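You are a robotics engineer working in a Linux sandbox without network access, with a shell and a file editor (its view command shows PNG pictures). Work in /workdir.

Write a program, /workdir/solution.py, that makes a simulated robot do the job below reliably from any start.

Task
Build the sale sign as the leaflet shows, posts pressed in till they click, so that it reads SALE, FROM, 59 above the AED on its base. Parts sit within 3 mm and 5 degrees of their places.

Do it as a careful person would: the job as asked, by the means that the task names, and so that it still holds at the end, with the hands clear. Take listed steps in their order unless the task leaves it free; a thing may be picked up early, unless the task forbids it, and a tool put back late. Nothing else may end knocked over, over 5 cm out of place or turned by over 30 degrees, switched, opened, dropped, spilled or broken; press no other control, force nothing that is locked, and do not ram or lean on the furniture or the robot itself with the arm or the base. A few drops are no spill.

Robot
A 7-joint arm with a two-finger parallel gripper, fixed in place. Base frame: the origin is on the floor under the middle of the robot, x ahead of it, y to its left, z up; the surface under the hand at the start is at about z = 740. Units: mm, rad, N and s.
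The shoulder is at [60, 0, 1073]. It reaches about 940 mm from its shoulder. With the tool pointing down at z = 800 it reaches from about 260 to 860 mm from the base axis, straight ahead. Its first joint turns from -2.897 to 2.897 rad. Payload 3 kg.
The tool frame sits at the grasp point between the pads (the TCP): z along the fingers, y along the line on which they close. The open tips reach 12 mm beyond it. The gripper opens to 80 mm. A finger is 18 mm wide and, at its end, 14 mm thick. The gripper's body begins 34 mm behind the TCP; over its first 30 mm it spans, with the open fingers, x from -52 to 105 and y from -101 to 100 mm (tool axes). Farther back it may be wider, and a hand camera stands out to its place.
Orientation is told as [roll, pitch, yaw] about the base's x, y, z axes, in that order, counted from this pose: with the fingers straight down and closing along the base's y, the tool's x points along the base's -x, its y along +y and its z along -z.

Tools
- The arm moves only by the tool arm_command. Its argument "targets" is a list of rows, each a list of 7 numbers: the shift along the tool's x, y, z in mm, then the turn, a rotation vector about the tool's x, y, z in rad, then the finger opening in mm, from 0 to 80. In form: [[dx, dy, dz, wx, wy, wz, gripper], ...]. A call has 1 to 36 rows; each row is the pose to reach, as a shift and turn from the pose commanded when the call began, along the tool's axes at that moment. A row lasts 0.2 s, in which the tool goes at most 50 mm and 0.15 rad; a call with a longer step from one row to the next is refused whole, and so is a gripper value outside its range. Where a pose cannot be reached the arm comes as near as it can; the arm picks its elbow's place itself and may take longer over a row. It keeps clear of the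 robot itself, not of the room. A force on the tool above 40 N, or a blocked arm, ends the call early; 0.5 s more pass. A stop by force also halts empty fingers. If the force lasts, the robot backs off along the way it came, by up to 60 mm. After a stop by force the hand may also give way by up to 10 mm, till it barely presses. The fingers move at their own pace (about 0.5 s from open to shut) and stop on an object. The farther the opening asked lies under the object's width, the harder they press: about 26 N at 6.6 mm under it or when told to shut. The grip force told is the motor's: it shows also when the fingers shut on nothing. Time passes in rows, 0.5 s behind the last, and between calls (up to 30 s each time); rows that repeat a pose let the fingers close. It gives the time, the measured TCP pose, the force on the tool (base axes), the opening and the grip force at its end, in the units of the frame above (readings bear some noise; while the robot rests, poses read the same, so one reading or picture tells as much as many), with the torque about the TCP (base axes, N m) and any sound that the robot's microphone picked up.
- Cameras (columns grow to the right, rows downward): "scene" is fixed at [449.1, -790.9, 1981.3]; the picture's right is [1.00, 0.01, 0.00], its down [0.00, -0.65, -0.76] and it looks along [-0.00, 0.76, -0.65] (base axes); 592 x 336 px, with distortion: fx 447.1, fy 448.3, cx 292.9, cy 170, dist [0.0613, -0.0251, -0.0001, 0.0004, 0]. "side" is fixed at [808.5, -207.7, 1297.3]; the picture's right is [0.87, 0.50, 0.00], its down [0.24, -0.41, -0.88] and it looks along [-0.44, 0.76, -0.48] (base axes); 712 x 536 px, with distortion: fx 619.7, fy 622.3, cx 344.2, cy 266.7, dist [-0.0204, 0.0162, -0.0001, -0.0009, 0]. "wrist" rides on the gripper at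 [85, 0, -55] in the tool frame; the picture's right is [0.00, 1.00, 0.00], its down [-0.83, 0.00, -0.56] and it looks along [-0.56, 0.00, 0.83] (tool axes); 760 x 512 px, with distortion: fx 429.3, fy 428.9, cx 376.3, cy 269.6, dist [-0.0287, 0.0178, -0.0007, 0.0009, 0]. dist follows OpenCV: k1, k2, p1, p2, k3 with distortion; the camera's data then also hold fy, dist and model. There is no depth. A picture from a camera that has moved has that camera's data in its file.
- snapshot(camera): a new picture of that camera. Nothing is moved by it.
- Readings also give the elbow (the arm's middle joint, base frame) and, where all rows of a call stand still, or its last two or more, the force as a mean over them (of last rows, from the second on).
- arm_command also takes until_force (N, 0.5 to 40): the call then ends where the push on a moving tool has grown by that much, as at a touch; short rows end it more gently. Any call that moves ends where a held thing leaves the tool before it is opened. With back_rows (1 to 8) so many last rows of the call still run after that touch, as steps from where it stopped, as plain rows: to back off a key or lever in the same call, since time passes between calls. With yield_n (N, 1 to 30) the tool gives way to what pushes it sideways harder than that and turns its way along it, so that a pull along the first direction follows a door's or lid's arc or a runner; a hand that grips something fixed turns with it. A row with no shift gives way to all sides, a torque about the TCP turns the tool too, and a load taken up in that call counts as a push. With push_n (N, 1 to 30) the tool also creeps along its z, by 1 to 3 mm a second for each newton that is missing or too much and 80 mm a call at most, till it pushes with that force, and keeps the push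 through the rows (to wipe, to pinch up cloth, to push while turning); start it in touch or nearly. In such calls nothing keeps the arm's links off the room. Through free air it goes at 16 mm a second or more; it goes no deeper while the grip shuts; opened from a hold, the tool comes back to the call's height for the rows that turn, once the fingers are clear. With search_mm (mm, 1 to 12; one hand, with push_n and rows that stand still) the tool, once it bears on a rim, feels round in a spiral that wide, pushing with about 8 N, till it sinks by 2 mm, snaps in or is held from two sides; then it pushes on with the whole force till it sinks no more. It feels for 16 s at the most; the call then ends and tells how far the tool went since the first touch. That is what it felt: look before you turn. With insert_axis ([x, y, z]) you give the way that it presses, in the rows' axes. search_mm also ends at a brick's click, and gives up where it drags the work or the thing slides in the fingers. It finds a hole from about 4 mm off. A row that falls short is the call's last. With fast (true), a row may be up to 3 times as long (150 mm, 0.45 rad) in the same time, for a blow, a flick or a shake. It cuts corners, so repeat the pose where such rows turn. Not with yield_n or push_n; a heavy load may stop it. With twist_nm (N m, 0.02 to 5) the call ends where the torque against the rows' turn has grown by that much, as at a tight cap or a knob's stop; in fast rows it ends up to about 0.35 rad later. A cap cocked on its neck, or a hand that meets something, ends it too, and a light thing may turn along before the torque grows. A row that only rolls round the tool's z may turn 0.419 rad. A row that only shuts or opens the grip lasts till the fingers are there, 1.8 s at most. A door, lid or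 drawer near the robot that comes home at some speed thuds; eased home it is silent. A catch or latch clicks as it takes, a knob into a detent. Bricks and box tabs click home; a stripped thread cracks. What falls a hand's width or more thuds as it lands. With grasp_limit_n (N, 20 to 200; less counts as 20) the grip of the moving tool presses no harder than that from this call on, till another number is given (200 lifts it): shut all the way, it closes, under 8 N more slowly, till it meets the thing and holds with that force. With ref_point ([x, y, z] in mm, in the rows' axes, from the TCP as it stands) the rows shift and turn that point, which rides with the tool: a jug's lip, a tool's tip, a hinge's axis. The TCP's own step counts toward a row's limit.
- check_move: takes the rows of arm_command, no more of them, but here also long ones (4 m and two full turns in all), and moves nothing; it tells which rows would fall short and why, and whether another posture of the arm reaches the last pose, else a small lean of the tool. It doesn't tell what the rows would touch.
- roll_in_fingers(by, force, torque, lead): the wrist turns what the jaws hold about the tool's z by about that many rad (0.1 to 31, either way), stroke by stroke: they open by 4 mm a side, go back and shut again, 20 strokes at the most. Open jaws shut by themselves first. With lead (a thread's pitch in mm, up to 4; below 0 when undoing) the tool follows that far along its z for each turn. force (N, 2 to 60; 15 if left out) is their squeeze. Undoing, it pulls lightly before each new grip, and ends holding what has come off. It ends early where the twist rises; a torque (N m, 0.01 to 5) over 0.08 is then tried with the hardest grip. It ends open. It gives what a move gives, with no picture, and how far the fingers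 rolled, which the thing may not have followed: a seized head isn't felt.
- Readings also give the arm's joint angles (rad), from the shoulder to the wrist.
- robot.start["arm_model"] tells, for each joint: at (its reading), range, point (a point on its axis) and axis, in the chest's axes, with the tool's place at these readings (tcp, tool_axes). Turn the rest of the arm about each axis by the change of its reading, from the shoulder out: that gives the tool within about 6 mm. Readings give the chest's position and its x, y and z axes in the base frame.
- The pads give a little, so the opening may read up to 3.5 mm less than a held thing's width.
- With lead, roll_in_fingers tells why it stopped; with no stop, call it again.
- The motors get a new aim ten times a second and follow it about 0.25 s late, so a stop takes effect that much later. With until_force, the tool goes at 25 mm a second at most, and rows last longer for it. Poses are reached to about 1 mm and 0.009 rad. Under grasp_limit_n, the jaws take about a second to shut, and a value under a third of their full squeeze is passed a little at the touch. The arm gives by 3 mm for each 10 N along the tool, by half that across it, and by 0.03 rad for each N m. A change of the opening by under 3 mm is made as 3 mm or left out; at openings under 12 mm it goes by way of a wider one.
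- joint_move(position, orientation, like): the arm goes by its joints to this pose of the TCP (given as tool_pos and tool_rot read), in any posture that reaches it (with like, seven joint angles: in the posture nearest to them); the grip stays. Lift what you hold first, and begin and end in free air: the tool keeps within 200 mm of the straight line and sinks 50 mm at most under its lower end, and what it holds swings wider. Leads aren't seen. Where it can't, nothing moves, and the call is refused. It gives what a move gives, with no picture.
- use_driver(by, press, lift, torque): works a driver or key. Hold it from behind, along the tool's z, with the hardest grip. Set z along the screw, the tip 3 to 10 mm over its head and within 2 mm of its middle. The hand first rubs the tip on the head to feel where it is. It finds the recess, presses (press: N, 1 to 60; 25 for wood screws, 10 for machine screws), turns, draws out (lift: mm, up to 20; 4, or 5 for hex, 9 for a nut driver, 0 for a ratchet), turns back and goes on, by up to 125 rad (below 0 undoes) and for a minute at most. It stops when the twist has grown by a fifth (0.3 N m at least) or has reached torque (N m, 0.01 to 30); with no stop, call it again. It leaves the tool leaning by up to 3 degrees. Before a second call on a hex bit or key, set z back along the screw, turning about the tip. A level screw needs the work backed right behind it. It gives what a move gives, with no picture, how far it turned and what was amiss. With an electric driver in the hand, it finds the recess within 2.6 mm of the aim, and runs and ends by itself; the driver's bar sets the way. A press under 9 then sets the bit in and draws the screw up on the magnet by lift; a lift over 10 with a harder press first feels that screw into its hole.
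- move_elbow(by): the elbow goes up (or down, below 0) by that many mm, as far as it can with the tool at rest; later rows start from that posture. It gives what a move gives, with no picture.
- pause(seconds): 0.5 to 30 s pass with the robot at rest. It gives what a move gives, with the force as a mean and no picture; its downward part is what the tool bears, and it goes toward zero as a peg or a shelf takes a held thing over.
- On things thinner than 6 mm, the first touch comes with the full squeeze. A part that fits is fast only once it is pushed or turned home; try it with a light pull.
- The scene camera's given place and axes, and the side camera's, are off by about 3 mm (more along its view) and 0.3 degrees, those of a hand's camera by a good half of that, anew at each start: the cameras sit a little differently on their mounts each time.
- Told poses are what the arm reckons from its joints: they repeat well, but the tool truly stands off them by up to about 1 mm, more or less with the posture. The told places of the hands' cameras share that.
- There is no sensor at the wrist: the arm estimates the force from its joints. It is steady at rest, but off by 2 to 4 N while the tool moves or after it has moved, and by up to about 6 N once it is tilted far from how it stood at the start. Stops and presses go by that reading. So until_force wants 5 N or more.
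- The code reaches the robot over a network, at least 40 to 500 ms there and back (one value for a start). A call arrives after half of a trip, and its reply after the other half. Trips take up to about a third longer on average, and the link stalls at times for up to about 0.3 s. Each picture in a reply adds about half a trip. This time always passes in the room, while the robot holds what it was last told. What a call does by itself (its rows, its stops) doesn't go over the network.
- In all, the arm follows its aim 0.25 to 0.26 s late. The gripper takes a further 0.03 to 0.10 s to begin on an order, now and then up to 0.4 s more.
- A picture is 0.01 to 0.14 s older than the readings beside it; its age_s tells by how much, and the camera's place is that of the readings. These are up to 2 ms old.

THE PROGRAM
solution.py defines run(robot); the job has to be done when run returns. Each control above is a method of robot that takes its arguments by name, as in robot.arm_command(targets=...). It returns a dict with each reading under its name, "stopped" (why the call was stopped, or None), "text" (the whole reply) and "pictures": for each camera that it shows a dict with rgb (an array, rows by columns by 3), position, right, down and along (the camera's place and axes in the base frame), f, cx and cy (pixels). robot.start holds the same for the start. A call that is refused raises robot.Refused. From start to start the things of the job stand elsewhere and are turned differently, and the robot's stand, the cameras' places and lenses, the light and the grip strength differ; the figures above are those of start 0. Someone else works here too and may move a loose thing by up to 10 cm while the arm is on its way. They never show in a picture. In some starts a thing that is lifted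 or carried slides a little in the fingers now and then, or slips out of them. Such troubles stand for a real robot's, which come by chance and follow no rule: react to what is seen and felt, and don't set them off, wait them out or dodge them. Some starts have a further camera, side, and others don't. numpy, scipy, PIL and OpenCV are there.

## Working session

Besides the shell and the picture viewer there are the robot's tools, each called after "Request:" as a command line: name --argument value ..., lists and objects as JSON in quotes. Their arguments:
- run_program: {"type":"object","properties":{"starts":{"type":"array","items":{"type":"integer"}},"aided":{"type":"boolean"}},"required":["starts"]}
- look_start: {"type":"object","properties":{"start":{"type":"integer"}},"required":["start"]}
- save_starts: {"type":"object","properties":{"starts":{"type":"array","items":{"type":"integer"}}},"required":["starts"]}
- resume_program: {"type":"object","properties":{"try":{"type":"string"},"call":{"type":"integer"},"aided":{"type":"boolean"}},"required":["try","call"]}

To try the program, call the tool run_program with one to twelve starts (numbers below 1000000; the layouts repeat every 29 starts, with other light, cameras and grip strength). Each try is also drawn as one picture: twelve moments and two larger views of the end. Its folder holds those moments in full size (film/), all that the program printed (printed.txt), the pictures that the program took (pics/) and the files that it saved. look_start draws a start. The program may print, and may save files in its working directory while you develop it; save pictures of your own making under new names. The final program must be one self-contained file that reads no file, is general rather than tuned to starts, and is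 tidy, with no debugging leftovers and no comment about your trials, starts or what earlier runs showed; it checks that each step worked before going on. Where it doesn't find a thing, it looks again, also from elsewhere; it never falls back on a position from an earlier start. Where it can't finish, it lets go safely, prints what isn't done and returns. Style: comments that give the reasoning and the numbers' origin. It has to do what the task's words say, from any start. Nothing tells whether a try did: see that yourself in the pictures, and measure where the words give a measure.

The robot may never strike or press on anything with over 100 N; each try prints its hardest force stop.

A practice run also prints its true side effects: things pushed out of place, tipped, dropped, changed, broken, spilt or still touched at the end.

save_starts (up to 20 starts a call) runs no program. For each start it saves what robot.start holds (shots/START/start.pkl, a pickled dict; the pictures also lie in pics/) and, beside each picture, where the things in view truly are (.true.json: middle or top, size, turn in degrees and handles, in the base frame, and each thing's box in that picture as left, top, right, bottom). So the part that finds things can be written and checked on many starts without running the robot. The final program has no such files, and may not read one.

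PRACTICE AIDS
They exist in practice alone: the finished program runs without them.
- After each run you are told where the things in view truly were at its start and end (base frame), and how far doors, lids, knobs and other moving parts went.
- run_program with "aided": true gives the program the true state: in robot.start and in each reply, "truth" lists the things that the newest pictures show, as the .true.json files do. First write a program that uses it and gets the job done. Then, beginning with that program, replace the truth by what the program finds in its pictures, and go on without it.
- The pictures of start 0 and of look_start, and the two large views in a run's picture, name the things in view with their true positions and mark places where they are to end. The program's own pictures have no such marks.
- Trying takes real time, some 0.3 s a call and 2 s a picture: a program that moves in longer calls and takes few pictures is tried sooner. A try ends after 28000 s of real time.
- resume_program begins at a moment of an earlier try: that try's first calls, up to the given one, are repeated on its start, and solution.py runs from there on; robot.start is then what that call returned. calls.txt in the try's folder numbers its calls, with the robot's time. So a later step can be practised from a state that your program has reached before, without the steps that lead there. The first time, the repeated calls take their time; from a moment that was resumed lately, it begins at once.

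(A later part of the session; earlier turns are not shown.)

```bash
cd /workdir; sed -n 1,260p src/30_vision.py
```

```text
# ----------------------------------------------------------------------------
# Seeing
# ----------------------------------------------------------------------------

# The wrist camera as told: it aims at the point 70 mm beyond the TCP.
CAMERA_SLANT = np.arctan2(85, 125)
CAMERA = twist([85, 0, -54.6, 0, -CAMERA_SLANT, 0]) @ at(yaw=np.pi / 2)


def finger_boxes(opening):
    """The fingers in the tool frame: pads, and the wider knuckles behind them."""
    return np.array([box(half, (side * (opening / 2 + inner), side * (opening / 2 + outer)), z)
                     for side in (-1, 1) for half, inner, outer, z in ((9, 0, 15, (-9, 12)), (12, 5, 27, (-36, -9)))])


def hidden(points, eye, boxes, grow):
    """Which points have one of the boxes between them and the eye."""
    if len(points) > 10000:     # in halves, to spare memory
        return np.concatenate([hidden(half, eye, boxes, grow) for half in np.array_split(points, 2)])
    way = eye - points
    way = np.where(abs(way) < 1e-9, 1e-9, way)[:, None]
    t0, t1 = (boxes[:, 0] - grow - points[:, None]) / way, (boxes[:, 1] + grow - points[:, None]) / way
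    enter, leave = np.minimum(t0, t1).max(-1), np.maximum(t0, t1).min(-1)
    return ((enter < leave) & (leave > 0.002) & (enter < 1)).any(1)


class View:
    """One picture of the wrist camera. `mount` leads from its told pose to its true one."""

    def __init__(self, picture, opening, mount):
        self.lens, self.opening, self.mount = picture, opening, mount
        self.told = pose(picture["position"], np.array([picture["right"], picture["down"], picture["along"]]).T)
        self.hand = self.told @ inv(CAMERA)
        self.image = cv2.GaussianBlur(picture["rgb"].astype(np.float32), (0, 0), 0.7)
        self.size = np.array(self.image.shape[1::-1])

    def place(self, thing, T=None):
        """The thing's pose in the camera's frame."""
        return inv((CAMERA if thing.held else self.told) @ self.mount) @ (thing.T if T is None else T)

    def pixels(self, points):
        """Camera frame to pixels, by OpenCV's lens model."""
        lens = self.lens
        k1, k2, p1, p2, k3 = lens["dist"]
        depth = np.maximum(points[..., 2], 1)
        x, y = np.clip(points[..., 0] / depth, -1.5, 1.5), np.clip(points[..., 1] / depth, -1.5, 1.5)
        r = x * x + y * y
        gain = 1 + r * (k1 + r * (k2 + r * k3))
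        return np.stack([lens["cx"] + lens["f"] * (x * gain + 2 * p1 * x * y + p2 * (r + 2 * x * x)),
                         lens["cy"] + lens["fy"] * (y * gain + p1 * (r + 2 * y * y) + 2 * p2 * x * y)], -1)

    def project(self, points):
        return self.pixels(carry(inv(self.told @ self.mount), points))

    def rays(self, pixels):
        """The camera's place and the directions of these pixels, in the base frame."""
        lens, camera = self.lens, self.told @ self.mount
        matrix = np.array([[lens["f"], 0, lens["cx"]], [0, lens["fy"], lens["cy"]], [0, 0, 1]])
        flat = cv2.undistortPoints(np.array(pixels, float)[:, None], matrix, np.array(lens["dist"], float))[:, 0]
        way = np.c_[flat, np.ones(len(flat))] @ camera[:3, :3].T
        return camera[:3, 3], way / norm(way, axis=1, keepdims=True)

    def read(self, image, pixels):
        """The image at an array of pixels (rows x columns x 2)."""
        image = np.asarray(image, np.float32)
        return np.concatenate([cv2.remap(image, part, None, cv2.INTER_LINEAR, borderMode=cv2.BORDER_REPLICATE)
                               for part in np.array_split(pixels.astype(np.float32), len(pixels) // 30000 + 1)])

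    def shows(self, points, things):
        """Which points (camera frame) lie in the picture, with no finger and no thing before them."""
        pixels = self.pixels(points)
        seen = ((pixels > 5) & (pixels < self.size - 6)).all(1)
        blocks = [(CAMERA @ self.mount, finger_boxes(self.opening), 1.5)]
        blocks += [(inv(self.place(thing)), thing.shape.boxes, -0.05) for thing in things]
        for T, boxes, grow in blocks:
            seen[seen] = ~hidden(carry(T, points[seen]), T[:3, 3], boxes, grow)
        return seen

    @functools.lru_cache(maxsize=8)
    def slopes(self, blur):
        """Products of the slopes along x and y (xx, xy, yy), summed over the colours."""
        dx, dy = (cv2.Sobel(self.image, -1, *d, scale=1 / 8) for d in ((1, 0), (0, 1)))
        products = np.dstack([(dx * dx).sum(-1), (dx * dy).sum(-1), (dy * dy).sum(-1)])
        return np.pad(cv2.GaussianBlur(products, (0, 0), blur)[1:-1, 1:-1], ((1, 1), (1, 1), (0, 0)))

    def edginess(self, pixels, way, blur):
        """From 0 to 1: how clearly an edge runs this way through each pixel."""
        wx, wy = way[..., 0], way[..., 1]
        xx, xy, yy = self.read(self.slopes(blur), pixels).transpose(2, 0, 1)
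        slope = np.sqrt(np.maximum((xx - yy) * (wy * wy - wx * wx) - 4 * xy * wx * wy, 0))     # across, less along
        return slope / (slope + 6)

    def colours(self):
        """Masks by colour, and how warm each pixel is. All is taken relative to the table, so light and cast drop out."""
        pixels = grid(np.arange(0, self.size[0], 6), np.arange(0, self.size[1] * 0.72, 6))
        eye, way = self.rays(pixels)
        radius = norm((eye + way * (TABLE - eye[2]) / np.minimum(way[:, 2:], -0.01))[:, :2], axis=1)
        logs = np.log(cv2.GaussianBlur(self.image, (0, 0), 0.8) + 4)
        column, row = pixels[(radius > 350) & (radius < 1100)].astype(int).T
        sample = logs[row, column] if len(row) > 200 else logs[::6, ::6].reshape(-1, 3)
        logs -= np.median(sample[sample.sum(1) >= np.median(sample.sum(1))], 0)
        light, warm, yellow = logs.mean(-1), logs[..., 0] - logs[..., 1], logs[..., 1] - logs[..., 2]
        # Typical (light, warm, yellow): black plastic (-0.9, -0.04, -0.14), wood (-0.85, 0.2, 0.3),
        # red print (-1.5, 1.0, 0), metal (-0.45, 0.04, 0.08), shadows down to (-0.4, 0, 0).
        return {"black": (light < -0.5) & (warm + yellow < 0.0),
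                "wood": (warm + yellow > 0.27) & (yellow > 0.12),
                "red": (warm > 0.45) & (yellow < 0.15),
                "warmth": warm}


def colour_share(views, thing, points, colour, things):
    """The share of the visible ones among these points of a thing that have the colour, and their count."""
    values = [np.zeros(0)]
    for view in views:
        p = carry(view.place(thing), points)
        p = p[view.shows(p, things)]
        if len(p):
            values.append(view.read(view.colours[colour], view.pixels(p)[None])[0])
    values = np.concatenate(values)
    return values.sum() / max(len(values), 1), len(values)


def print_of(views, card, things):
    """How warm the card's front is every 2 mm; NaN where no view shows it at a fair angle."""
    width, _, height = card.shape.size
    points = grid(np.arange(7 - width / 2, width / 2 - 6, 2), [-1.6], np.arange(4, height - 3, 2))
    total, count = np.zeros((2, len(points)))
    for view in views:
        T = view.place(card)
        p = carry(T, points)
        seen = view.shows(p, things) & (unit(p) @ T[:3, 1] > 0.3)
        total += seen * view.read(view.colours["warmth"], view.pixels(p)[None])[0]
        count += seen
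    return np.where(count > 0, total / np.maximum(count, 1), np.nan)


def print_match(views, card, things, known=None):
    """How well the card's front, at its supposed pose, agrees with its own print (or that one): 1 is perfect, 0 not at all."""
    seen, known = print_of(views, card, things), card.print if known is None else known
    both = np.isfinite(seen + known)
    if both.sum() < 150 or seen[both].std() < 0.06:      # a plain back varies less than that, a print by 0.3
        return 0.0
    return float(np.corrcoef(seen[both], known[both])[0, 1])


def outline(view, thing, things):
    """The thing's edge points that the view shows: their numbers, pixels and directions in the picture."""
    T, shape = view.place(thing), thing.shape
    index = np.nonzero(view.shows(carry(T, shape.edge), things))[0]
    pixels = view.pixels(carry(T, shape.edge[index]))
    way = view.pixels(carry(T, shape.edge[index] + shape.along[index])) - pixels
    return index, pixels, way / (norm(way, axis=1, keepdims=True) + 1e-9)


def unmoved(before, after, part):
    """Whether the top edge across a held part shows just as it did before. It is faint, but nothing hides it or lies beside it."""
    index, pixels, way = outline(before, part, [part])
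    top = (part.shape.along[index, 1] > 0) & (part.shape.edge[index, 2] == part.shape.high[2])
    if not top.any():
        return False
    across = pixels[top, None] + (way[top, ::-1] * (-1, 1))[:, None] * np.arange(-9, 10)[:, None]
    a, b = (np.diff(np.log(view.read(view.image, across).mean(0) + 4), axis=0) for view in (before, after))
    log("unmoved", 2 * (a * b).sum() / ((a * a).sum() + (b * b).sum()))  #DBG
    return 2 * (a * b).sum() > 0.6 * (a * a + b * b).sum()      # 1 would be the very same; a shift by 2 px leaves about 0.2


def nearest_edges(view, pixels, way, reach):
    """Looks across each predicted edge point for the true edge: where it is, the normal, and a weight."""
    normal = way[:, ::-1] * (-1, 1)
    steps = np.arange(-reach - 1, reach + 1.01, 0.5)
    across = pixels[:, None] + normal[:, None] * steps[:, None]
    profile = sum(view.read(view.image, across + k * way[:, None]) for k in (-1.5, -0.5, 0.5, 1.5)) / 4
    slope = norm(profile[:, 2:] - profile[:, :-2], axis=-1)
    steps, middle = steps[2:-2], slope[:, 1:-1]
    merit = ((middle >= slope[:, :-2]) & (middle > slope[:, 2:])) * np.sqrt(middle) * np.exp(-(steps / reach) ** 2)
    best, rows = merit.argmax(1), np.arange(len(pixels))
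    before, peak, after = (slope[rows, best + k] for k in range(3))
    offset = steps[best] + np.clip(0.25 * (before - after) / np.minimum(before - 2 * peak + after, -1e-6), -0.5, 0.5)
    weight = np.clip((peak - 2.5) / 12, 0, 1) * (merit.max(1) > 0)      # grain alone gives slopes up to 2.5
    return pixels + normal * offset[:, None], normal, weight


def votes(along, thing=None):
    """Weights that give the edges of each direction an equal say: long ones alone do not show a shift along them."""
    say = np.ones(3)
    if thing and thing.held and thing.shape in POSTS:       # its short edges along the pads are too like those of the fingers
        say = np.r_[1.01 - abs(thing.T[0, :2]), 2]
    weight = along @ (say / np.maximum(along.sum(0), 12))
    return weight / weight.sum()


def changed(thing, T, change):
    """A standing thing moves about its own origin, a held one about the point between the pads."""
    return change @ T if thing.held else T @ change


def fit_edges(views, group, spread, things, reaches=(4, 3, 2, 2), mount_spread=(0,) * 6):
    """Moves the first of a group (the rest stand in it) till all their edges lie on the picture's.

    The spreads say how far each of the six freedoms may be expected to be off; with a spread for
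    the camera's mount, that is fitted too. Gives the share of the visible edge points that then
    meet an edge, and how many are visible.
    """
    thing = group[0]
    start, mount = thing.T, views[0].mount
    spread = np.r_[spread, mount_spread]
    free = np.nonzero(spread)[0]

    def settle(x):
        change = np.zeros(12)
        change[free] = x * spread[free]
        thing.T = changed(thing, start, twist(change[:6]))
        for view in views:
            view.mount = mount @ twist(change[6:])

    def misses(x, matches):
        settle(x)
        return np.concatenate([((view.pixels(carry(view.place(member), points)) - found) * normal).sum(1)
                               for view, member, points, found, normal, _ in matches])

    x = np.zeros(len(free))
    for reach in reaches:
        settle(x)
        outlines = [(view, member, *outline(view, member, things)) for view in views for member in group]
        matches = [(view, member, member.shape.edge[index], *nearest_edges(view, pixels, way, reach))
                   for view, member, index, pixels, way in outlines if len(index)]
        if not matches:
            return 0.0, 0
        strength = np.concatenate([match[-1] for match in matches])
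        miss = misses(x, matches)
        J = np.stack([(misses(x + step * 1e-3, matches) - miss) * 1e3 for step in np.eye(len(x))], 1)
        step = np.zeros(len(x))
        for _ in range(8):          # least squares that lets go of far-off points
            weight = strength / (1 + ((miss + J @ step) / (0.25 * reach)) ** 2)
            step = np.linalg.solve(J.T @ (J * weight[:, None]) + np.eye(len(x)), -J.T @ (weight * miss) - x)
        x += step
    met = np.minimum(strength * 4, 1) * (abs(misses(x, matches)) < 1)
    return float(met @ votes(np.vstack([member.shape.along[index] for _, member, index, _, _ in outlines]), thing)), len(met)


def search_edges(views, thing, changes, things, cost=0.0, blur=1.0):
    """Tries the thing at each of these changes of its pose and leaves it where its edges show best."""
    poses = changed(thing, thing.T, twist(changes) if np.ndim(changes) == 2 else changes)
    total, count = np.zeros(len(poses)), 0
    for view in views:
        index, _, way = outline(view, thing, things)
        keep = slice(None, None, len(index) // 400 + 1)
        index, way = index[keep], way[keep]
        if len(index):
            weight = votes(thing.shape.along[index], thing) * len(index)
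            for i in range(0, len(poses), 500):       # in batches, to spare memory
                pixels = view.pixels(carry(view.place(thing, poses[i:i + 500]), thing.shape.edge[index]))
                total[i:i + 500] += view.edginess(pixels, way, blur) @ weight
            count += len(index)
    thing.T = poses[np.argmax(total / max(count, 1) - cost)]


def flat_changes(reach, step, turn, turn_step):
    """Shifts and turns on the table, up to this reach and turn."""
```

```bash
cd /workdir; cat src/00_head.py; cat src/60_steps.py
```

```text
"""Builds the sale sign: three posts, the cards 5 and 9, FROM, SALE and the top bar, in the leaflet's order.

All is found with the wrist camera, by laying box models of the things over the edges in its
pictures. Each part is measured again before it is taken, in the hand, and over its place; it is
then lowered by feel. A post counts as in once it clicks, a card or the bar once it is seen in
the sign. What is out of reach is slid nearer; what has moved, slipped or fallen is looked for
and taken anew. Lengths are in mm, angles in rad, forces in N.
"""

import contextlib
import dataclasses
import functools
import itertools
import warnings

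import cv2
import numpy as np
from scipy.spatial.transform import Rotation

# ----------------------------------------------------------------------------
# How each part may be taken and put in
# ----------------------------------------------------------------------------

@dataclasses.dataclass(eq=False)
class Step:
    """One part and where it is to go."""
    part: Thing
    carrier: Thing      # what it goes into or onto
    places: list        # the poses on the carrier that would do
    grips: list         # (cost, tool pose in the part's frame), the cheapest first
    entry: float = 0.0  # how far above its place the part begins to go in
    slide: float = 0.0  # how much of that way it may slide by itself
    gap: float = 20.0   # how much wider than the part the fingers open, to come and to go

    def span(self, grip):
        return abs(grip[:3, 1]).round() @ self.part.shape.size

    def opening(self, grip):
        return min(self.span(grip) + self.gap, 80.0)


@dataclasses.dataclass
class Stroke:
    """A straight way down: where it begins and ends, and the posture at its beginning."""
    cost: float
    top: np.ndarray
    end: np.ndarray
    posture: np.ndarray


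@dataclasses.dataclass
class Transfer:
    """One way to do a step."""
    cost: float
    step: Step
    grip: np.ndarray
    descent: Stroke
    place: np.ndarray
    dead_end: int = 0       # the number of its stage, if the part will not get on from there


TILTS = (0, -0.15, 0.15, -0.3, 0.3)     # in the plane of the pads: gains reach or room


def by_cost(grips):
    return sorted(grips, key=lambda grip: grip[0])


def grips_at(height, offsets):
    """Grips from above, either way round. An offset is towards the camera, which then sees that end."""
    return by_cost((abs(tilt) * 8 + cost, at(yaw=flip) @ hand_pose(-offset, 0, height, pitch=tilt))
                   for offset, cost in offsets for tilt in TILTS for flip in (0, np.pi))


def any_grips(part, rough=False):
    """Grips from above on a part that lies any way. With the hand leaning by 45 degrees one way at
    the taking and the other way at the putting, a part gets a quarter turn. In a rough grip the pads
    are not square to a part that leans; that is good enough to lift it and lay it down elsewhere."""
    grips = []
    for rank in (0, 1):
        frame, half = part.lying(rank)
        up = (part.T @ frame)[2, :3]
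        if up[2] < 0.5 or half[1] > 36:
            continue
        lean, flat = -np.arctan2(up[1], up[2]), half[2] < 3
        places = np.linspace(11 - half[0], half[0] - 11, 3 + 2 * int(half[0] / 35))
        for roll in np.linspace(0, np.clip(lean, -0.45, 0.45), 1 + rough * min(int(abs(lean) / 0.06), 3)):
            # The fingers' lowest corner goes this far below the part's top: nearly to the table, or less
            # where something is in the way, or beyond a card that has room under it. A pad is 21 mm long.
            step = half[1] * abs(np.sin(roll))
            depths = (12, 6, 1.8) if flat else (min(2 * half[2] - 3, 27), min(2 * half[2] - 7, 19))
            depths = [depth + step for depth in depths if not flat or depth + 2 * step < 21]
            for x, tilt, flip, (i, depth) in itertools.product(
                    places, (0, -0.4, 0.4, -0.8, 0.8) + (-1.15, 1.15) * int(half[2] > 30), (0, np.pi), enumerate(depths)):
                height = half[2] - depth + 12 * np.cos(tilt) + 9 * abs(np.sin(tilt))
                cost = rank + 0.3 * i + abs(tilt) * (1.5 if flat else 0.3) + abs(x) / 300 + 2 * abs(roll)
                grips.append((cost, frame @ twist([0, 0, 0, roll, 0, 0]) @ hand_pose(x, 0, height, flip, tilt)))
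    return by_cost(grips)


def table_step(part, grips):
    # Where the fingers would meet the table first, the part may fall the last 20 mm.
    return Step(part, TABLE_TOP, [], grips, entry=20, slide=20, gap=13)


def post_step(post, base, sockets):
    # 13 mm below the top, the pads lie fully on the post and the pin stays 8 mm off the hand's body.
    return Step(post, base, [at(x, 0, BASE_TOP, yaw) for x in sockets for yaw in (0, np.pi)],
                grips_at(post.shape.size[2] - 13, [(0, 0)]), entry=TENON)


def card_step(card, base, x, z):
    # The hand cannot follow a card all the way down between the posts. It is let go
    # once both its edges run at least 16 mm deep in their grooves.
    number = card.shape is NUMBER
    offsets = [(0, 0), (4, 0.05), (-4, 0.05), (15, 0.5)] if number else [(15, 0), (0, 0.1), (36, 0.2), (57, 0.6), (-57, 2.5)]
    return Step(card, base, [at(x, 0, BASE_TOP + z)], grips_at(card.shape.size[2] - 7, offsets),
                entry=LONG - z, slide=(SHORT if number else LONG - z) - 16)


def bar_step(bar, base):
    # The tips stay 3 mm above the table.
    return Step(bar, base, [at(0, 0, BASE_TOP + LONG, yaw) for yaw in (0, np.pi)],
                grips_at(15, [(28, 0), (50, 0.6), (-30, 2.5), (70, 3)]), entry=PIN)


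class Planner:
    def __init__(self, kinematics, scene):
        self.kinematics, self.scene = kinematics, scene
        self.spurned = []       # poses that the tool did not get to

    def open_to(self, T):
        return self.kinematics.within_reach(T) and all(norm(untwist(inv(S) @ T) * (1, 1, 1, 30, 30, 30)) > 6 for S in self.spurned)

    def stroke(self, top, end, opening, things, least=0):
        if not (self.open_to(top) and self.open_to(end)) or hand_room([end], opening, things)[0] < least:
            return None
        poses = line(top, end, 25)
        free = hand_room(poses, opening, things).min()
        found = free >= least and self.kinematics.follow(poses, things)
        return Stroke(found[0] + 0.1 * max(5 - free, 0), top, end, found[1][0]) if found else None

    def descent(self, thing, grip, opening, short=0):
        """Down to a grip (or so far short of it), from where the tips are 15 mm above all that stands beside it."""
        end = raised(thing.T @ grip, short)
        if end[2, 2] > 0.1:
            return None
        neighbours = self.scene.contents(thing.on or thing) + [thing]
        height = max(carry(t.T, t.shape.skin)[:, 2].max() for t in neighbours) + 27
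        return self.stroke(raised(end, max(height - end[2, 3], 40)), end, opening, self.scene.things())

    def insertion(self, step, place, grip, lenient=False):
        """From 15 mm above the entry down to where the part is let go. Once it is in the hand, and
        sits a little otherwise than planned, the margins may be used up in part."""
        home, things = step.carrier.T @ place @ grip, self.scene.things(but=[step.part])
        top, opening = raised(home, step.entry + 15), step.opening(grip)
        if home[2, 2] > 0.1 or not self.kinematics.within_reach(top):
            return None
        slides = np.arange(0, step.slide + 1, 4.0)[::-1]
        free = np.minimum.accumulate(hand_room([raised(home, s) for s in slides], opening, things))
        if free[0] < -2.5 * lenient:
            return None
        slide = slides[free >= min(free[0], 2)].min()
        stroke = self.stroke(top, raised(home, slide), opening, things, -2.5 * lenient)
        if stroke:
            stroke.cost += slide / 60
        return stroke

    def transfer(self, step, thorough=True):
        """The best way to do a step (unless thorough, the first), or None."""
        best = None
        for cost, grip in step.grips:
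            if best and (cost > best.cost - 0.3 or not thorough):
                break
            descent = self.descent(step.part, grip, step.opening(grip))
            for place in step.places if descent else ():
                insertion = self.insertion(step, place, grip)
                if insertion and (not best or cost + descent.cost + insertion.cost < best.cost):
                    best = Transfer(cost + descent.cost + insertion.cost, step, grip, descent, place)
                    if not thorough:
                        break
        return best

    def vacant(self, step):
        """The step without the sockets that are taken."""
        taken = [t.local[:3, 3] for t in self.scene.contents(step.carrier) if t is not step.part]
        return dataclasses.replace(step, places=[p for p in step.places if all(norm(p[:3, 3] - spot) > 10 for spot in taken)])

    # ---- bringing a fallen part back into play

    def rack_places(self, card, turns):
        """Where the card could stand in the rack, turned so in its own plane; its middle 15 mm inside the rack's ends."""
        others = self.scene.things(but=[card, self.scene.rack])
        places = [in_slot(card.shape, *spot) for spot in grid(np.linspace(-108, 108, 11), SLOTS, (0, np.pi), turns)]
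        return [place for place, free in zip(places, room(self.scene.rack.T @ places, card.shape.skin, others)) if free > 4]

    def openness(self, spots, part):
        """How good these spots are for the part to lie at: far from other things, and at middle reach, where the arm is nimblest."""
        far = norm(spots[..., :2] - self.kinematics.shoulder[:2], axis=-1)
        return distance(spots, self.scene.things(but=[part]), 170) - 0.5 * np.maximum(abs(far - 550) - 90, 0)

    def table_places(self, part):
        """The roomiest spots to lay the part down, with the side up that is up now."""
        frame, half = part.lying()
        lie = at(z=-carry(inv(frame), part.shape.skin)[:, 2].min()) @ inv(frame)
        if part is self.scene.bar and half[2] > half[1]:
            # On its narrow side the bar cannot be rolled in a grip, as a finger would end up under it.
            # It is let go low down, rolled beyond the 36 degrees at which it tips over.
            lie = at(z=45) @ twist([0, 0, 0, 0.75, 0, 0]) @ inv(frame)
        others = self.scene.things(but=[part])
        spots = carry(self.scene.room.T, grid(*[np.arange(130 - half, half - 130, 24) for half in TABLE_HALF], [10]))
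        merit, places = self.openness(spots, part), []
        for _ in range(4):
            x, y, _ = spots[merit.argmax()]
            places += [at(x, y, 0, yaw) @ lie for yaw in np.arange(8) * np.pi / 4]
            merit[norm(spots[:, :2] - (x, y), axis=1) < 70] = -np.inf
        return [place for place, free in zip(places, room(TABLE_TOP.T @ places, part.shape.skin, others)) if free > 12]

    def stages(self, step):
        """The steps that a part may take from where it lies: the nearer to its goal, the earlier."""
        part, scene = step.part, self.scene
        anyhow = Step(part, TABLE_TOP, [], any_grips(part), gap=13)
        if part.read:
            yield step
        if part.shape in POSTS:
            yield dataclasses.replace(step, grips=anyhow.grips, gap=anyhow.gap)
            sockets = [at(x, 0, HOLDER_TOP, yaw) for x in (0, -HOLDER_X, HOLDER_X) for yaw in (0, np.pi)]
            yield self.vacant(dataclasses.replace(anyhow, carrier=scene.holder, places=sockets, entry=TENON))
        for turns in ((0,), (-np.pi / 2, np.pi / 2)) if part.shape in CARDS else ():
            yield dataclasses.replace(anyhow, carrier=scene.rack, places=self.rack_places(part, turns), entry=RAIL_TOP - RACK_FLOOR)
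        yield dataclasses.replace(table_step(part, any_grips(part, rough=True)), places=self.table_places(part))

    def gets_on(self, step, number):
        """Whether the part could be taken to a stage that comes before the one with this number."""
        return any(self.transfer(stage, thorough=False) for stage in itertools.islice(self.stages(step), number - 1))

    def detour(self, step):
        """The next transfer for a part that is not as it came. It is best if a further one will be possible after it."""
        part, fallback = step.part, None
        for number, stage in enumerate(self.stages(step), 1):
            for _ in range(6):
                transfer = self.transfer(stage, thorough=len(stage.places) < 8)
                if transfer is None:
                    break
                if stage.carrier is step.carrier:
                    return transfer
                with self.scene.supposing():
                    part.on, part.local = None, stage.carrier.T @ transfer.place
                    if self.gets_on(step, fallback.dead_end if fallback else number) or (not part.read and self.transfer(step, thorough=False)):
                        return transfer
                fallback = fallback or dataclasses.replace(transfer, dead_end=number)
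                stage.places = [place for place in stage.places if norm(place - transfer.place) > 70 * (stage.carrier is self.scene.rack)]
        return fallback

    # ---- sliding things within reach

    def fetch_store(self, step, stuck):
        """A slide of the rack or the holder that leads a loose part out of a dead end: (thing, slide), or None."""
        part = step.part
        store = self.scene.holder if part.shape in POSTS else self.scene.rack
        towards = np.arctan2(*(self.kinematics.shoulder - store.T[:3, 3])[1::-1])
        goals = [at(far * np.cos(towards + side), far * np.sin(towards + side)) @ store.T @ at(yaw=turn)
                 for far, side, turn in grid((50, 100, 150), (0, 0.6, -0.6), (0, 0.3, -0.3))]
        with self.scene.supposing():
            if stuck.step.carrier is store:
                part.on, part.local = store, inv(store.T) @ part.T
            slide = self.shift(store, lambda: self.gets_on(step, stuck.dead_end), goals)
        return slide and (store, slide)

    def possible(self, steps):
        """Whether these steps could be done in turn."""
        if not steps:
            return True
        step = steps[0]
        for spot in {tuple(place[:3, 3]) for place in self.vacant(step).places}:
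            places = [p for p in step.places if tuple(p[:3, 3]) == spot]
            if self.transfer(dataclasses.replace(step, places=places), thorough=False):
                with self.scene.supposing():
                    step.part.on, step.part.local = step.carrier, places[0]
                    if self.possible(steps[1:]):
                        return True
        return False

    def roomy(self, step, limit):
        """Whether a grip that costs less than the limit would do, with 10 mm of reach to spare: a slide is not exact."""
        farther = at(*10 * unit(step.part.T[:2, 3] - self.kinematics.shoulder[:2])) @ step.part.T
        grips = [(cost, grip) for cost, grip in step.grips if cost < limit and self.kinematics.within_reach(farther @ grip)]
        return self.transfer(dataclasses.replace(step, grips=grips), thorough=False) is not None

    def all_roomy(self, steps, after=()):
        """Whether these steps would be easy to do in turn, once those others are done."""
        with self.scene.supposing():
            for step in [*after, *steps]:
                if step in steps and not self.roomy(self.vacant(step), 2.4 if step.part is self.scene.bar else 0.7):
                    return False
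                step.part.on, step.part.local = step.carrier, self.vacant(step).places[0]
        return True

    def placeable(self, steps, spare=0):
        """Whether each part could be put in with a plain grip, wherever it comes from, with so much reach to spare."""
        base = self.scene.base
        with self.scene.supposing():
            base.T = at(*spare * unit(base.T[:2, 3] - self.kinematics.shoulder[:2])) @ base.T
            for step in map(self.vacant, steps):
                if not any(self.insertion(step, place, grip) for place in step.places for cost, grip in step.grips if cost < 0.7):
                    return False
                step.part.on, step.part.local = base, step.places[0]
        return True

    def graspable(self, part):
        """Whether the part would be easy to take, once it had come down flat on the table."""
        with self.scene.supposing():
            part.T = part.flat()
            step = Step(part, TABLE_TOP, [], any_grips(part), gap=25)
            return (room([part.T], part.shape.skin, self.scene.things(but=[part]))[0] > 8
                    and any(self.descent(part, grip, step.opening(grip)) for _, grip in step.grips if (part.T @ grip)[2, 2] < -0.95))

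    def touches(self, part):
        """Where the shut fingertips could press on a part, to draw it along: near its middle and with room, if possible."""
        frame, half = part.lying()
        face, tips, touches = part.T @ frame @ at(z=half[2]), skin(finger_boxes(0)[::2], 30), []
        for x, y, yaw, lean in grid((0, -0.35, 0.35, -0.7, 0.7), (0, -0.6, 0.6) if half[1] > 15 else [0],
                                    np.arange(12) * np.pi / 6, (0.1, -0.25, 0.3, 0.5, 0.7, 0.9)):
            T = hand_pose(*carry(face, half * (x, y, 0)), yaw, lean) @ at(9 * np.sign(lean), 0, -12)
            touches.append((np.hypot(x, y) + abs(lean), raised(T, -carry(inv(face) @ T, tips)[:, 2].min() / face[2, 2])))
        others = self.scene.things(but=[part])
        free = [room([T], HAND, others + [TABLE_TOP])[0] if self.kinematics.within_reach(T) else 0 for _, T in touches]
        return by_cost((cost - spare / 20, inv(part.T) @ T) for (cost, T), spare in zip(touches, free) if spare > 4)

    def handles(self, thing):
        """Where a thing can be taken hold of to slide it: (grip, opening); with no opening, it is pressed from above."""
        def grips(xs, y, height, opening):
            return [(hand_pose(x, y, height, flip), opening) for x in xs for flip in (0, np.pi)]

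        scene = self.scene
        if thing is scene.rack:     # by its front rails, the hand's body just above the strips
            return grips((10, -35, 55), SLOTS[0], RAIL_TOP + 7, 38)
        if thing is scene.base:
            return grips((0, -41, 41), 0, BASE_TOP - 4, 60)
        if thing is scene.holder:
            return grips((0, -30, -60, 30, 60), 0, HOLDER_TOP - 3, 58)
        level = thing is scene.bar and thing.T[2, 2] > 0.999
        return (grips((0, -40, 40, -75, 75), 0, 15, 44) if level else []) + [(grip, 0) for _, grip in self.touches(thing)]

    def slide(self, thing, descent, opening, goal):
        """Whether the hand can take the thing from that descent to the goal, and rise there."""
        others = self.scene.things(but=[thing] + self.scene.contents(thing))
        poses = [T @ inv(thing.T) @ descent.end for T in line(thing.T, goal)]
        poses.append(raised(poses[-1], 30))
        return (hand_room(poses, opening, others).min() >= 0
                and self.kinematics.follow(line(descent.top, descent.end, 40) + poses, others, descent.posture) is not None)

    def shift(self, thing, good, goals=None, been=()):
        """The least slide of a thing after which good() holds: (descent, opening, goal), or None.

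        It keeps 10 mm off other things, or as much as it has now, or had where it has been before.
        """
        scene, shoulder = self.scene, self.kinematics.shoulder[:2]
        fallen = thing in scene.parts
        if goals is None:
            turns, step = ([0] if fallen else np.arange(-2, 3) * 0.3, 18) if fallen or thing is scene.bar else (np.arange(-2, 3) * 0.2, 14)
            changes = grid(np.arange(-12, 13) * step, np.arange(-12, 13) * step, turns)
            changes = changes[np.argsort(norm(changes * (1, 1, 160), axis=1))][1:]
            middle = carry(thing.T, thing.shape.middle)[:2]
            goals = [at(*middle + (x, y), 0, yaw) @ at(*-middle) @ thing.T for x, y, yaw in changes
                     if np.hypot(x, y) <= 12 * step and norm(middle + (x, y) - shoulder) < max(norm(middle - shoulder) + 1, 650)]
        moving = [thing] + scene.contents(thing)
        points = np.vstack([carry(inv(thing.T) @ t.T, t.shape.skin[::3]) for t in moving])
        others, handles = scene.things(but=moving), None
        need = min(0 if fallen else 10, room([thing.T, *been], points, others).min() - 1) - 3 * fallen      # it may brush along things
        for goal in goals:
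            if room([goal], points, others)[0] < need or room(line(thing.T, goal, 10), points, others).min() < need:
                continue
            with scene.supposing():
                thing.T = goal
                if not good():
                    continue
            if handles is None:
                descents = ((self.descent(thing, grip, opening, 0 if opening else 3), opening) for grip, opening in self.handles(thing))
                handles = list(itertools.islice((handle for handle in descents if handle[0]), 24))
            if not handles:
                break
            for descent, opening in handles:
                if self.slide(thing, descent, opening, goal):
                    return descent, opening, goal
        return None

    def viewpoint(self, point, bearings, slants, distances, opening, load):
        """A free pose from which the camera looks at the point; the earlier of each choice is preferred."""
        things = self.scene.things(but=[load])
        for (_, bearing), (_, slant), (_, far) in sorted(
                itertools.product(*map(enumerate, (bearings, slants, distances))), key=lambda c: sum(n for n, _ in c)):
            T = hand_pose(0, 0, 0, bearing, CAMERA_SLANT - slant)
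            T[:3, 3] = point - carry(T @ CAMERA, [0, -0.1 * far, far])      # a little above the fingers in the picture
            clear = load is None or room([T @ load.T], load.shape.skin, things + [TABLE_TOP])[0] > 20
            if clear and self.open_to(T) and hand_room([T], opening, things)[0] > 20:
                found = self.kinematics.follow([T], things)
                if found and found[0] < 2:
                    return T, found[1][0]
        return None
```

```bash
cd /workdir; cat src/80_job.py | sed -n 1,330p
```

```text
# ----------------------------------------------------------------------------
# The job
# ----------------------------------------------------------------------------

def nudges(reach, across_only):
    """Offsets at which to feel for an opening, the nearest first. It takes a part from 1 mm off, so 1.5 mm apart do."""
    steps = np.arange(-4, 5)
    points = grid([0] if across_only else steps, steps) @ ([[1.5, 0], [0, 1.5]] if across_only else [[1.5, 0], [0.75, 1.3]])
    points = points[norm(points, axis=1) < reach]
    return points[np.lexsort((np.arctan2(*points.T), norm(points, axis=1).round(1)))]


class Job:
    def __init__(self, robot):
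        self.arm, self.scene = Arm(robot), Scene()
        self.kinematics = Kinematics(robot.start)
        self.planner = Planner(self.kinematics, self.scene)
        self.mount = np.eye(4)
        self.load = None        # the part in the hand
        self.taken = None       # its pose there as it was taken,
        self.gripped = None     # and after the slips that were seen since
        self.sides = []         # where the camera saw the middle between the pads, along the tool's y
        self.targets = []       # (step, place): where it is to go, and failing that, where else
        self.homes = {}         # where things stood before they were slid
        self.bumps = 0
        self.steps, self.done = [], []

    # ---- getting about

    def look(self):
        view = View(self.arm.picture(), self.arm.opening, self.mount)
        keep(self, view)  #DBG
        return view

    def unload(self, on, local):
        """The load is out of the hand: in a known place, or else lost."""
        part, self.load = self.load, None
        for thing in self.scene.things():
            thing.vouched = False
        part.held, part.lost = False, on is None
        part.on, part.local = on, local

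    def went(self, arrived):
        """Checks a move, and that the load is still there."""
        arm, part, why = self.arm, self.load, self.arm.stopped
        if part and "left the tool" in (why or ""):
            arm.rest(1.5)       # till the fingers have shut
        if part and arm.opening < 1.2:
            fallen = arm.T @ part.T         # till it is found, it is taken to have come straight down
            self.unload(None, raised(fallen, TABLE - carry(fallen, part.shape.skin)[:, 2].min()))
            raise Trouble(f"the {part.name} slipped out of the fingers")
        if not arrived:
            # Something is not as it was thought to be: all that is near the hand is looked at anew.
            self.bumps += 1
            if self.bumps > 5:
                raise GiveUp("the arm keeps meeting something")
            for thing in self.scene.fixtures():
                thing.lost |= thing is not part and not thing.on and norm(thing.T[:2, 3] - arm.T[:2, 3]) < 250
            raise Trouble(f"a move ended early ({why})")

    def travel(self, goal, posture):
        arm, forward = self.arm, self.kinematics.forward
        loads = [None]
        if self.load:       # if possible it goes so high that it clears things even if it sinks in the fingers
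            points = carry(self.load.T, self.load.shape.skin)
            loads = [np.vstack([points, points - SINKING * arm.T[2, :3]]), points]
        things = self.scene.things(but=[self.load])
        way = next(filter(None, (self.kinematics.route(arm.q, posture, max(arm.grip, arm.opening), things, load) for load in loads)), None)
        if way is None:
            self.planner.spurned.append(goal)
            raise Trouble("there is no free way")
        log("way", len(way), [round(forward(q)[0][2, 3]) for q in way], posture)  #DBG
        rise, sink = (forward(way[i])[0][:3, 3] - forward(q)[0][:3, 3] for i, q in ((0, arm.q), (-1, posture)))
        if norm(rise) > 10:
            self.went(arm.move(at(*rise) @ arm.aim))
        mishap(self, "carry", way)  #DBG
        for start, end in zip(way, way[1:]):
            # In short pieces a joint move keeps to the way that was checked. An upright hand may spin freely.
            lean = norm(forward(np.array([start, end]))[:, :2, 2], axis=1).max()
            pieces = int((abs(end - start) * np.r_[np.ones(6), 1.5 * lean]).max() / 0.9) + 1
            for q in np.linspace(start, end, pieces + 1)[1:]:
                _STATE["leg"] = (arm.q, q)  #DBG
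                try:
                    self.went(arm.jump(at(*sink) @ goal if np.allclose(q, way[-1]) else forward(q)[0], q))
                except arm.robot.Refused as refusal:
                    self.kinematics.refused.append(posture)
                    raise Trouble(f"a move was refused ({refusal})") from refusal
        if norm(sink) > 10:
            if self.load and self.slipped(self.look()):
                raise Trouble(f"the {self.load.name} has shifted in the fingers")
            self.went(arm.move(goal, 15, until_force=15))
        else:
            arm.rest()
            self.went(True)

    def view_of(self, point, bearings, slants, distances):
        """A picture of a point from the first of these bearings that can be had, or None."""
        spot = self.planner.viewpoint(np.array(point), bearings, slants, distances, max(self.arm.grip, self.arm.opening), self.load)
        if spot is None:
            return None
        self.travel(*spot)
        return self.look()

    def bearing(self, point):
        return np.arctan2(*(point[:2] - self.kinematics.shoulder[:2])[::-1])

    def views_round(self, point, distances, turns=(0, 1.3, -1.3)):
        """Pictures of a point from several sides."""
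        views = [self.view_of(point, self.bearing(point) + turn + np.array([0, -0.3, 0.3, -0.6]) * (np.sign(turn) or 1),
                              (0.45, 0.3, 0.6), distances) for turn in turns]
        return [view for view in views if view]

    def sweeps(self):
        """Overviews of all that is in reach; if asked for more, from farther out and round.

        They are taken from high above, which is clear of all things on the table, found or not.
        """
        for bearings, radius, height in (((1.35, 0.95, 0.55, 0.15, -0.25), 440, 550), ((-0.7, -0.1, 0.35, 0.75, 1.15, 1.6), 560, 480)):
            views, things = [], self.scene.things(but=[self.load])
            for bearing in bearings:
                T = at(*self.kinematics.shoulder[:2], yaw=bearing) @ hand_pose(radius, 0, TABLE + height, pitch=-0.05)
                found = hand_room([T], 80, things)[0] > 20 and self.kinematics.follow([T], things)
                if found:
                    self.travel(T, found[1][0])
                    views.append(self.look())
            yield views

    # ---- finding things

    def survey(self):
        scene, views = self.scene, [self.look()]
        if self.arm.T[2, 3] < TABLE + 450:
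            self.went(self.arm.move(raised(self.arm.aim, 100)))
        for more in self.sweeps():
            views += more
            scene.leaflet = find_leaflet(views)
            missing = [t for t in (scene.base, scene.rack, scene.holder, scene.bar) if t.local is None and not scene.locate(views, t)]
            scene.room.local = find_table(views, self.kinematics.shoulder, scene.fixtures())
            if scene.leaflet and not missing:
                break
        if missing:
            raise Trouble("cannot find the " + ", ".join(thing.name for thing in missing))
        views += self.calibrate()
        for view in views:
            view.mount = self.mount
        for thing in (scene.rack, scene.holder, scene.bar):
            scene.refine(views, thing, 8, 1.5)
        compare(self)  #DBG
        return True

    def calibrate(self):
        """Views of the base from all round show how the camera truly sits on the hand, and which side is the front."""
        scene, base = self.scene, self.scene.base
        middle, views = carry(base.T, [0, 0, 20]), []
        sides = yaw_of(base.T) + np.pi / 2 * np.arange(4)
        for side in sorted(sides, key=lambda b: wrap(b - self.bearing(middle) - 0.785)):
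            views.append(self.view_of(middle, side + np.array([0, 0.3, -0.3, 0.6, -0.6]), (0.5, 0.35, 0.2), (290, 330, 250, 380)))
        views = [view for view in views if view]
        if len(views) < 2:
            raise Trouble("cannot get views of the base")
        scene.refine(views, base, 8, 2)
        share, _ = fit_edges(views, [base], ON_TABLE, scene.things(), (8, 6, 4, 3, 2, 2), (2, 2, 2, 0.004, 0.004, 0.004))
        log("mount", len(views), share, untwist(views[0].mount) * (1, 1, 1, 1e3, 1e3, 1e3))  #DBG
        if share < 0.45 or not scene.face_base(views):
            base.lost = True
            raise Trouble("cannot make out the base")
        self.mount = views[0].mount
        return views

    def read_cards(self):
        rack = self.scene.rack
        for turn in (0, 0.4, -0.4):
            bearings = yaw_of(rack.T) + np.pi / 2 + turn + np.array([0, 0.25, -0.25, 0.5, -0.5])
            view = self.view_of(carry(rack.T, [0, 40, 50]), bearings, (0.85, 0.7), (330, 400, 470))
            if view:
                self.check(view, rack)
                if self.scene.read_numbers([view]):
                    return True
        raise Trouble("cannot read the cards")

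    def check(self, view, thing):
        """Measures a thing anew. If it is not about where it was, it will have to be looked for."""
        before, scene = thing.T, self.scene
        share = scene.refine([view], thing, 4, 1) if thing in (scene.base, scene.holder, scene.rack) else scene.refine_part([view], thing)
        log("check", thing.name, share, untwist(inv(before) @ thing.T) * (1, 1, 1, 1e3, 1e3, 1e3))  #DBG
        if share < (0.5 if thing.on or thing in (scene.holder, scene.rack) else 0.38):       # black or bare metal shows fewer edges
            thing.T, thing.lost = before, not thing.vouched
            if thing.lost:
                raise Trouble(f"the {thing.name} is not where it was")

    def find_again(self, thing):
        """Looks for a thing that stands on the table near where it was, from one side after the other."""
        last, middle, views = thing.T, thing.T[:3, 3], []
        for turn in (0, 0.7, -0.7):
            views += self.views_round(middle, (480, 420, 540), [turn])
            if views and self.scene.locate(views, thing, lambda x, y: np.hypot(x - middle[0], y - middle[1]) < 160):
                log("found again", thing.name, thing.T[:3, 3] - middle)  #DBG
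                break
        else:
            if not any(self.scene.locate(views, thing) for views in self.sweeps()):
                raise Trouble(f"cannot find the {thing.name}")
        thing.lost, thing.vouched = False, thing.off(last) < 3

    def search(self, step):
        """Looks for a part that has fallen or moved: round where it was, else all over the table; then from close by."""
        scene, part, arm = self.scene, step.part, self.arm
        last, spot = part.T, carry(part.T, part.shape.middle)
        log("search", part.name, spot)  #DBG
        if not arm.grip:
            arm.jaws(30)
        for place in step.places if part.shape not in POSTS else ():      # over its place, it may have fallen right in
            if norm(carry(scene.base.T @ place, part.shape.middle)[:2] - spot[:2]) < 10 and self.verify(step, place):
                return
        guesses = [last] + [other.carrier.T @ place for other, place in self.targets[:3] if other.part is part and other.carrier is not TABLE_TOP]

        def found(views):
            if len(views) < 2:
                return False
            scene.review(views, but=part)
            part.on, part.local = None, None
            share = find_fallen(views, part, scene.things(), guesses)
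            log("found", len(views), share, part.local is not None and carry(part.T, (part.shape.low + part.shape.high) / 2), true_of(part))  #DBG
            if share < 0.4:
                part.local = last
            return share >= 0.4

        wide = [self.views_round(np.r_[spot[:2], TABLE + 20], (430, 380, 480))]
        for views in itertools.chain(wide, self.sweeps()):
            if found(views):
                guesses = [part.T]
                close = self.views_round(carry(part.T, part.shape.middle), (270, 310, 360, 420))
                if found(close if len(close) > 1 else close + views):
                    break
        else:
            raise GiveUp(f"cannot find the {part.name}")
        part.lost, self.planner.spurned = False, []
        if part is scene.bar:       # its holes go right through, so either side may be up
            part.T = max(part.T @ half_turns(BAR), key=lambda T: T[2, 2])
        scene.lay_flat(close, part)
        if part.shape in CARDS:
            scene.orient(close + views, part)
            facing = np.arctan2(*part.T[1::-1, 1]) + np.array([0, 0.4, -0.4, 0.8, -0.8])
            for bearings in (facing, facing + np.pi):
                if not part.read and abs(part.T[2, 1]) < 0.5:       # it stands, so either face can be looked at
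                    view = self.view_of(carry(part.T, part.shape.middle), bearings, (0.7, 0.55), (300, 380))
                    close += [view] * bool(view)
                    scene.orient(close, part)
        part.vouched = any(part.off(last @ turn) < 4 for turn in half_turns(part.shape))
        if part.read:
            scene.seat(part)
        for place in step.places if part.read and part.shape not in POSTS else ():
            if part.off(scene.base.T @ place) < 3:
                self.accept(part, place)
        log("lies", part.on and part.on.name, part.read, part.T[2, :3], carry(part.T, part.shape.middle))  #DBG

    # ---- sliding things within reach

    def slide(self, thing, plan):
        descent, opening, goal = plan
        arm, handle = self.arm, inv(thing.T) @ descent.end
        self.homes.setdefault(thing, thing.T)
        log("slide", thing.name, carry(goal, thing.shape.middle) - carry(thing.T, thing.shape.middle), opening, descent.end[:3, 2])  #DBG
        arm.jaws(opening)
        self.travel(descent.top, descent.posture)
        if opening:
            self.check(self.look(), thing)
        self.went(arm.move(thing.T @ handle, 8, until_force=10))
        if opening:
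            arm.shut(gently=False)
            arm.move(goal @ inv(thing.T) @ arm.aim, 6)
        else:
            arm.lower(12, 6)
            arm.wipe(goal @ inv(thing.T) @ arm.aim, 8)
        log("slid", arm.T[:3, 3], arm.force, arm.opening)  #DBG
        thing.T, thing.lost = goal, True
        arm.jaws(opening)
        self.went(arm.move(raised(arm.aim, 30)))

    def make_room(self, thing, good, neighbours=()):
        """Slides a thing till good() holds; if it is hemmed in, one of the neighbours gives way first."""
        planner = self.planner
        plan = planner.shift(thing, good)
        if plan:
            return self.slide(thing, plan)
        for other in neighbours:
            with self.scene.supposing():
                other.local = None
                ideal = planner.shift(thing, good)
            aside = ideal and planner.shift(other, lambda: planner.shift(thing, good, [ideal[-1]]))
            if aside:
                return self.slide(other, aside)
        if thing in self.scene.parts:       # a fallen part may have to be worked out of its corner bit by bit
            before = planner.openness(carry(thing.T, thing.shape.middle), thing)
            plan = planner.shift(thing, lambda: planner.openness(carry(thing.T, thing.shape.middle), thing) > before + 20)
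            if plan:
                return self.slide(thing, plan)
        raise GiveUp(f"the {thing.name} cannot be brought within reach")

    def arrange(self):
        """The base and the bar are brought within reach first, while nothing stands in the way."""
        scene, planner, steps = self.scene, self.planner, self.steps
        if not planner.placeable(steps):
            return self.make_room(scene.base, lambda: planner.placeable(steps, 8), [scene.bar])
        good = functools.partial(planner.all_roomy, steps[-1:], steps[:-1])
        plan = not good() and planner.shift(scene.bar, good)
        return self.slide(scene.bar, plan) if plan else True

    def tidy(self):
        """The rack and the holder go back if they had to be slid far."""
        for thing in (self.scene.rack, self.scene.holder):
            home = self.homes.get(thing)
            if home is not None and thing.off(home) > 42:
                goals = [between(home, thing.T, share) for share in np.arange(0, 35, 5) / thing.off(home)]
                # Just short of home will do, and is easier to reach. If it cannot turn where it stands, it is drawn clear first.
                shifts = [at(*shift) @ thing.T for shift in grid(*[np.arange(-60, 61, 10)] * 2)]
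                misses = [norm(thing.corners(T) - thing.corners(home), axis=1).max() for T in shifts]
                nearer = [shifts[i] for i in np.argsort(misses) if misses[i] < thing.off(home) - 8]
                plan = self.planner.shift(thing, lambda: True, goals[::-1][2:] + goals[::-1][:2] + nearer, [home])
                if plan is None:
                    raise GiveUp(f"the {thing.name} cannot be slid back")
                return self.slide(thing, plan)
        return True

    # ---- taking and placing

    def plan(self, step, later):
        """The next transfer for the step's part. If it is out of reach, it is slid nearer instead."""
        scene, planner, part = self.scene, self.planner, step.part
        step = planner.vacant(step)
```

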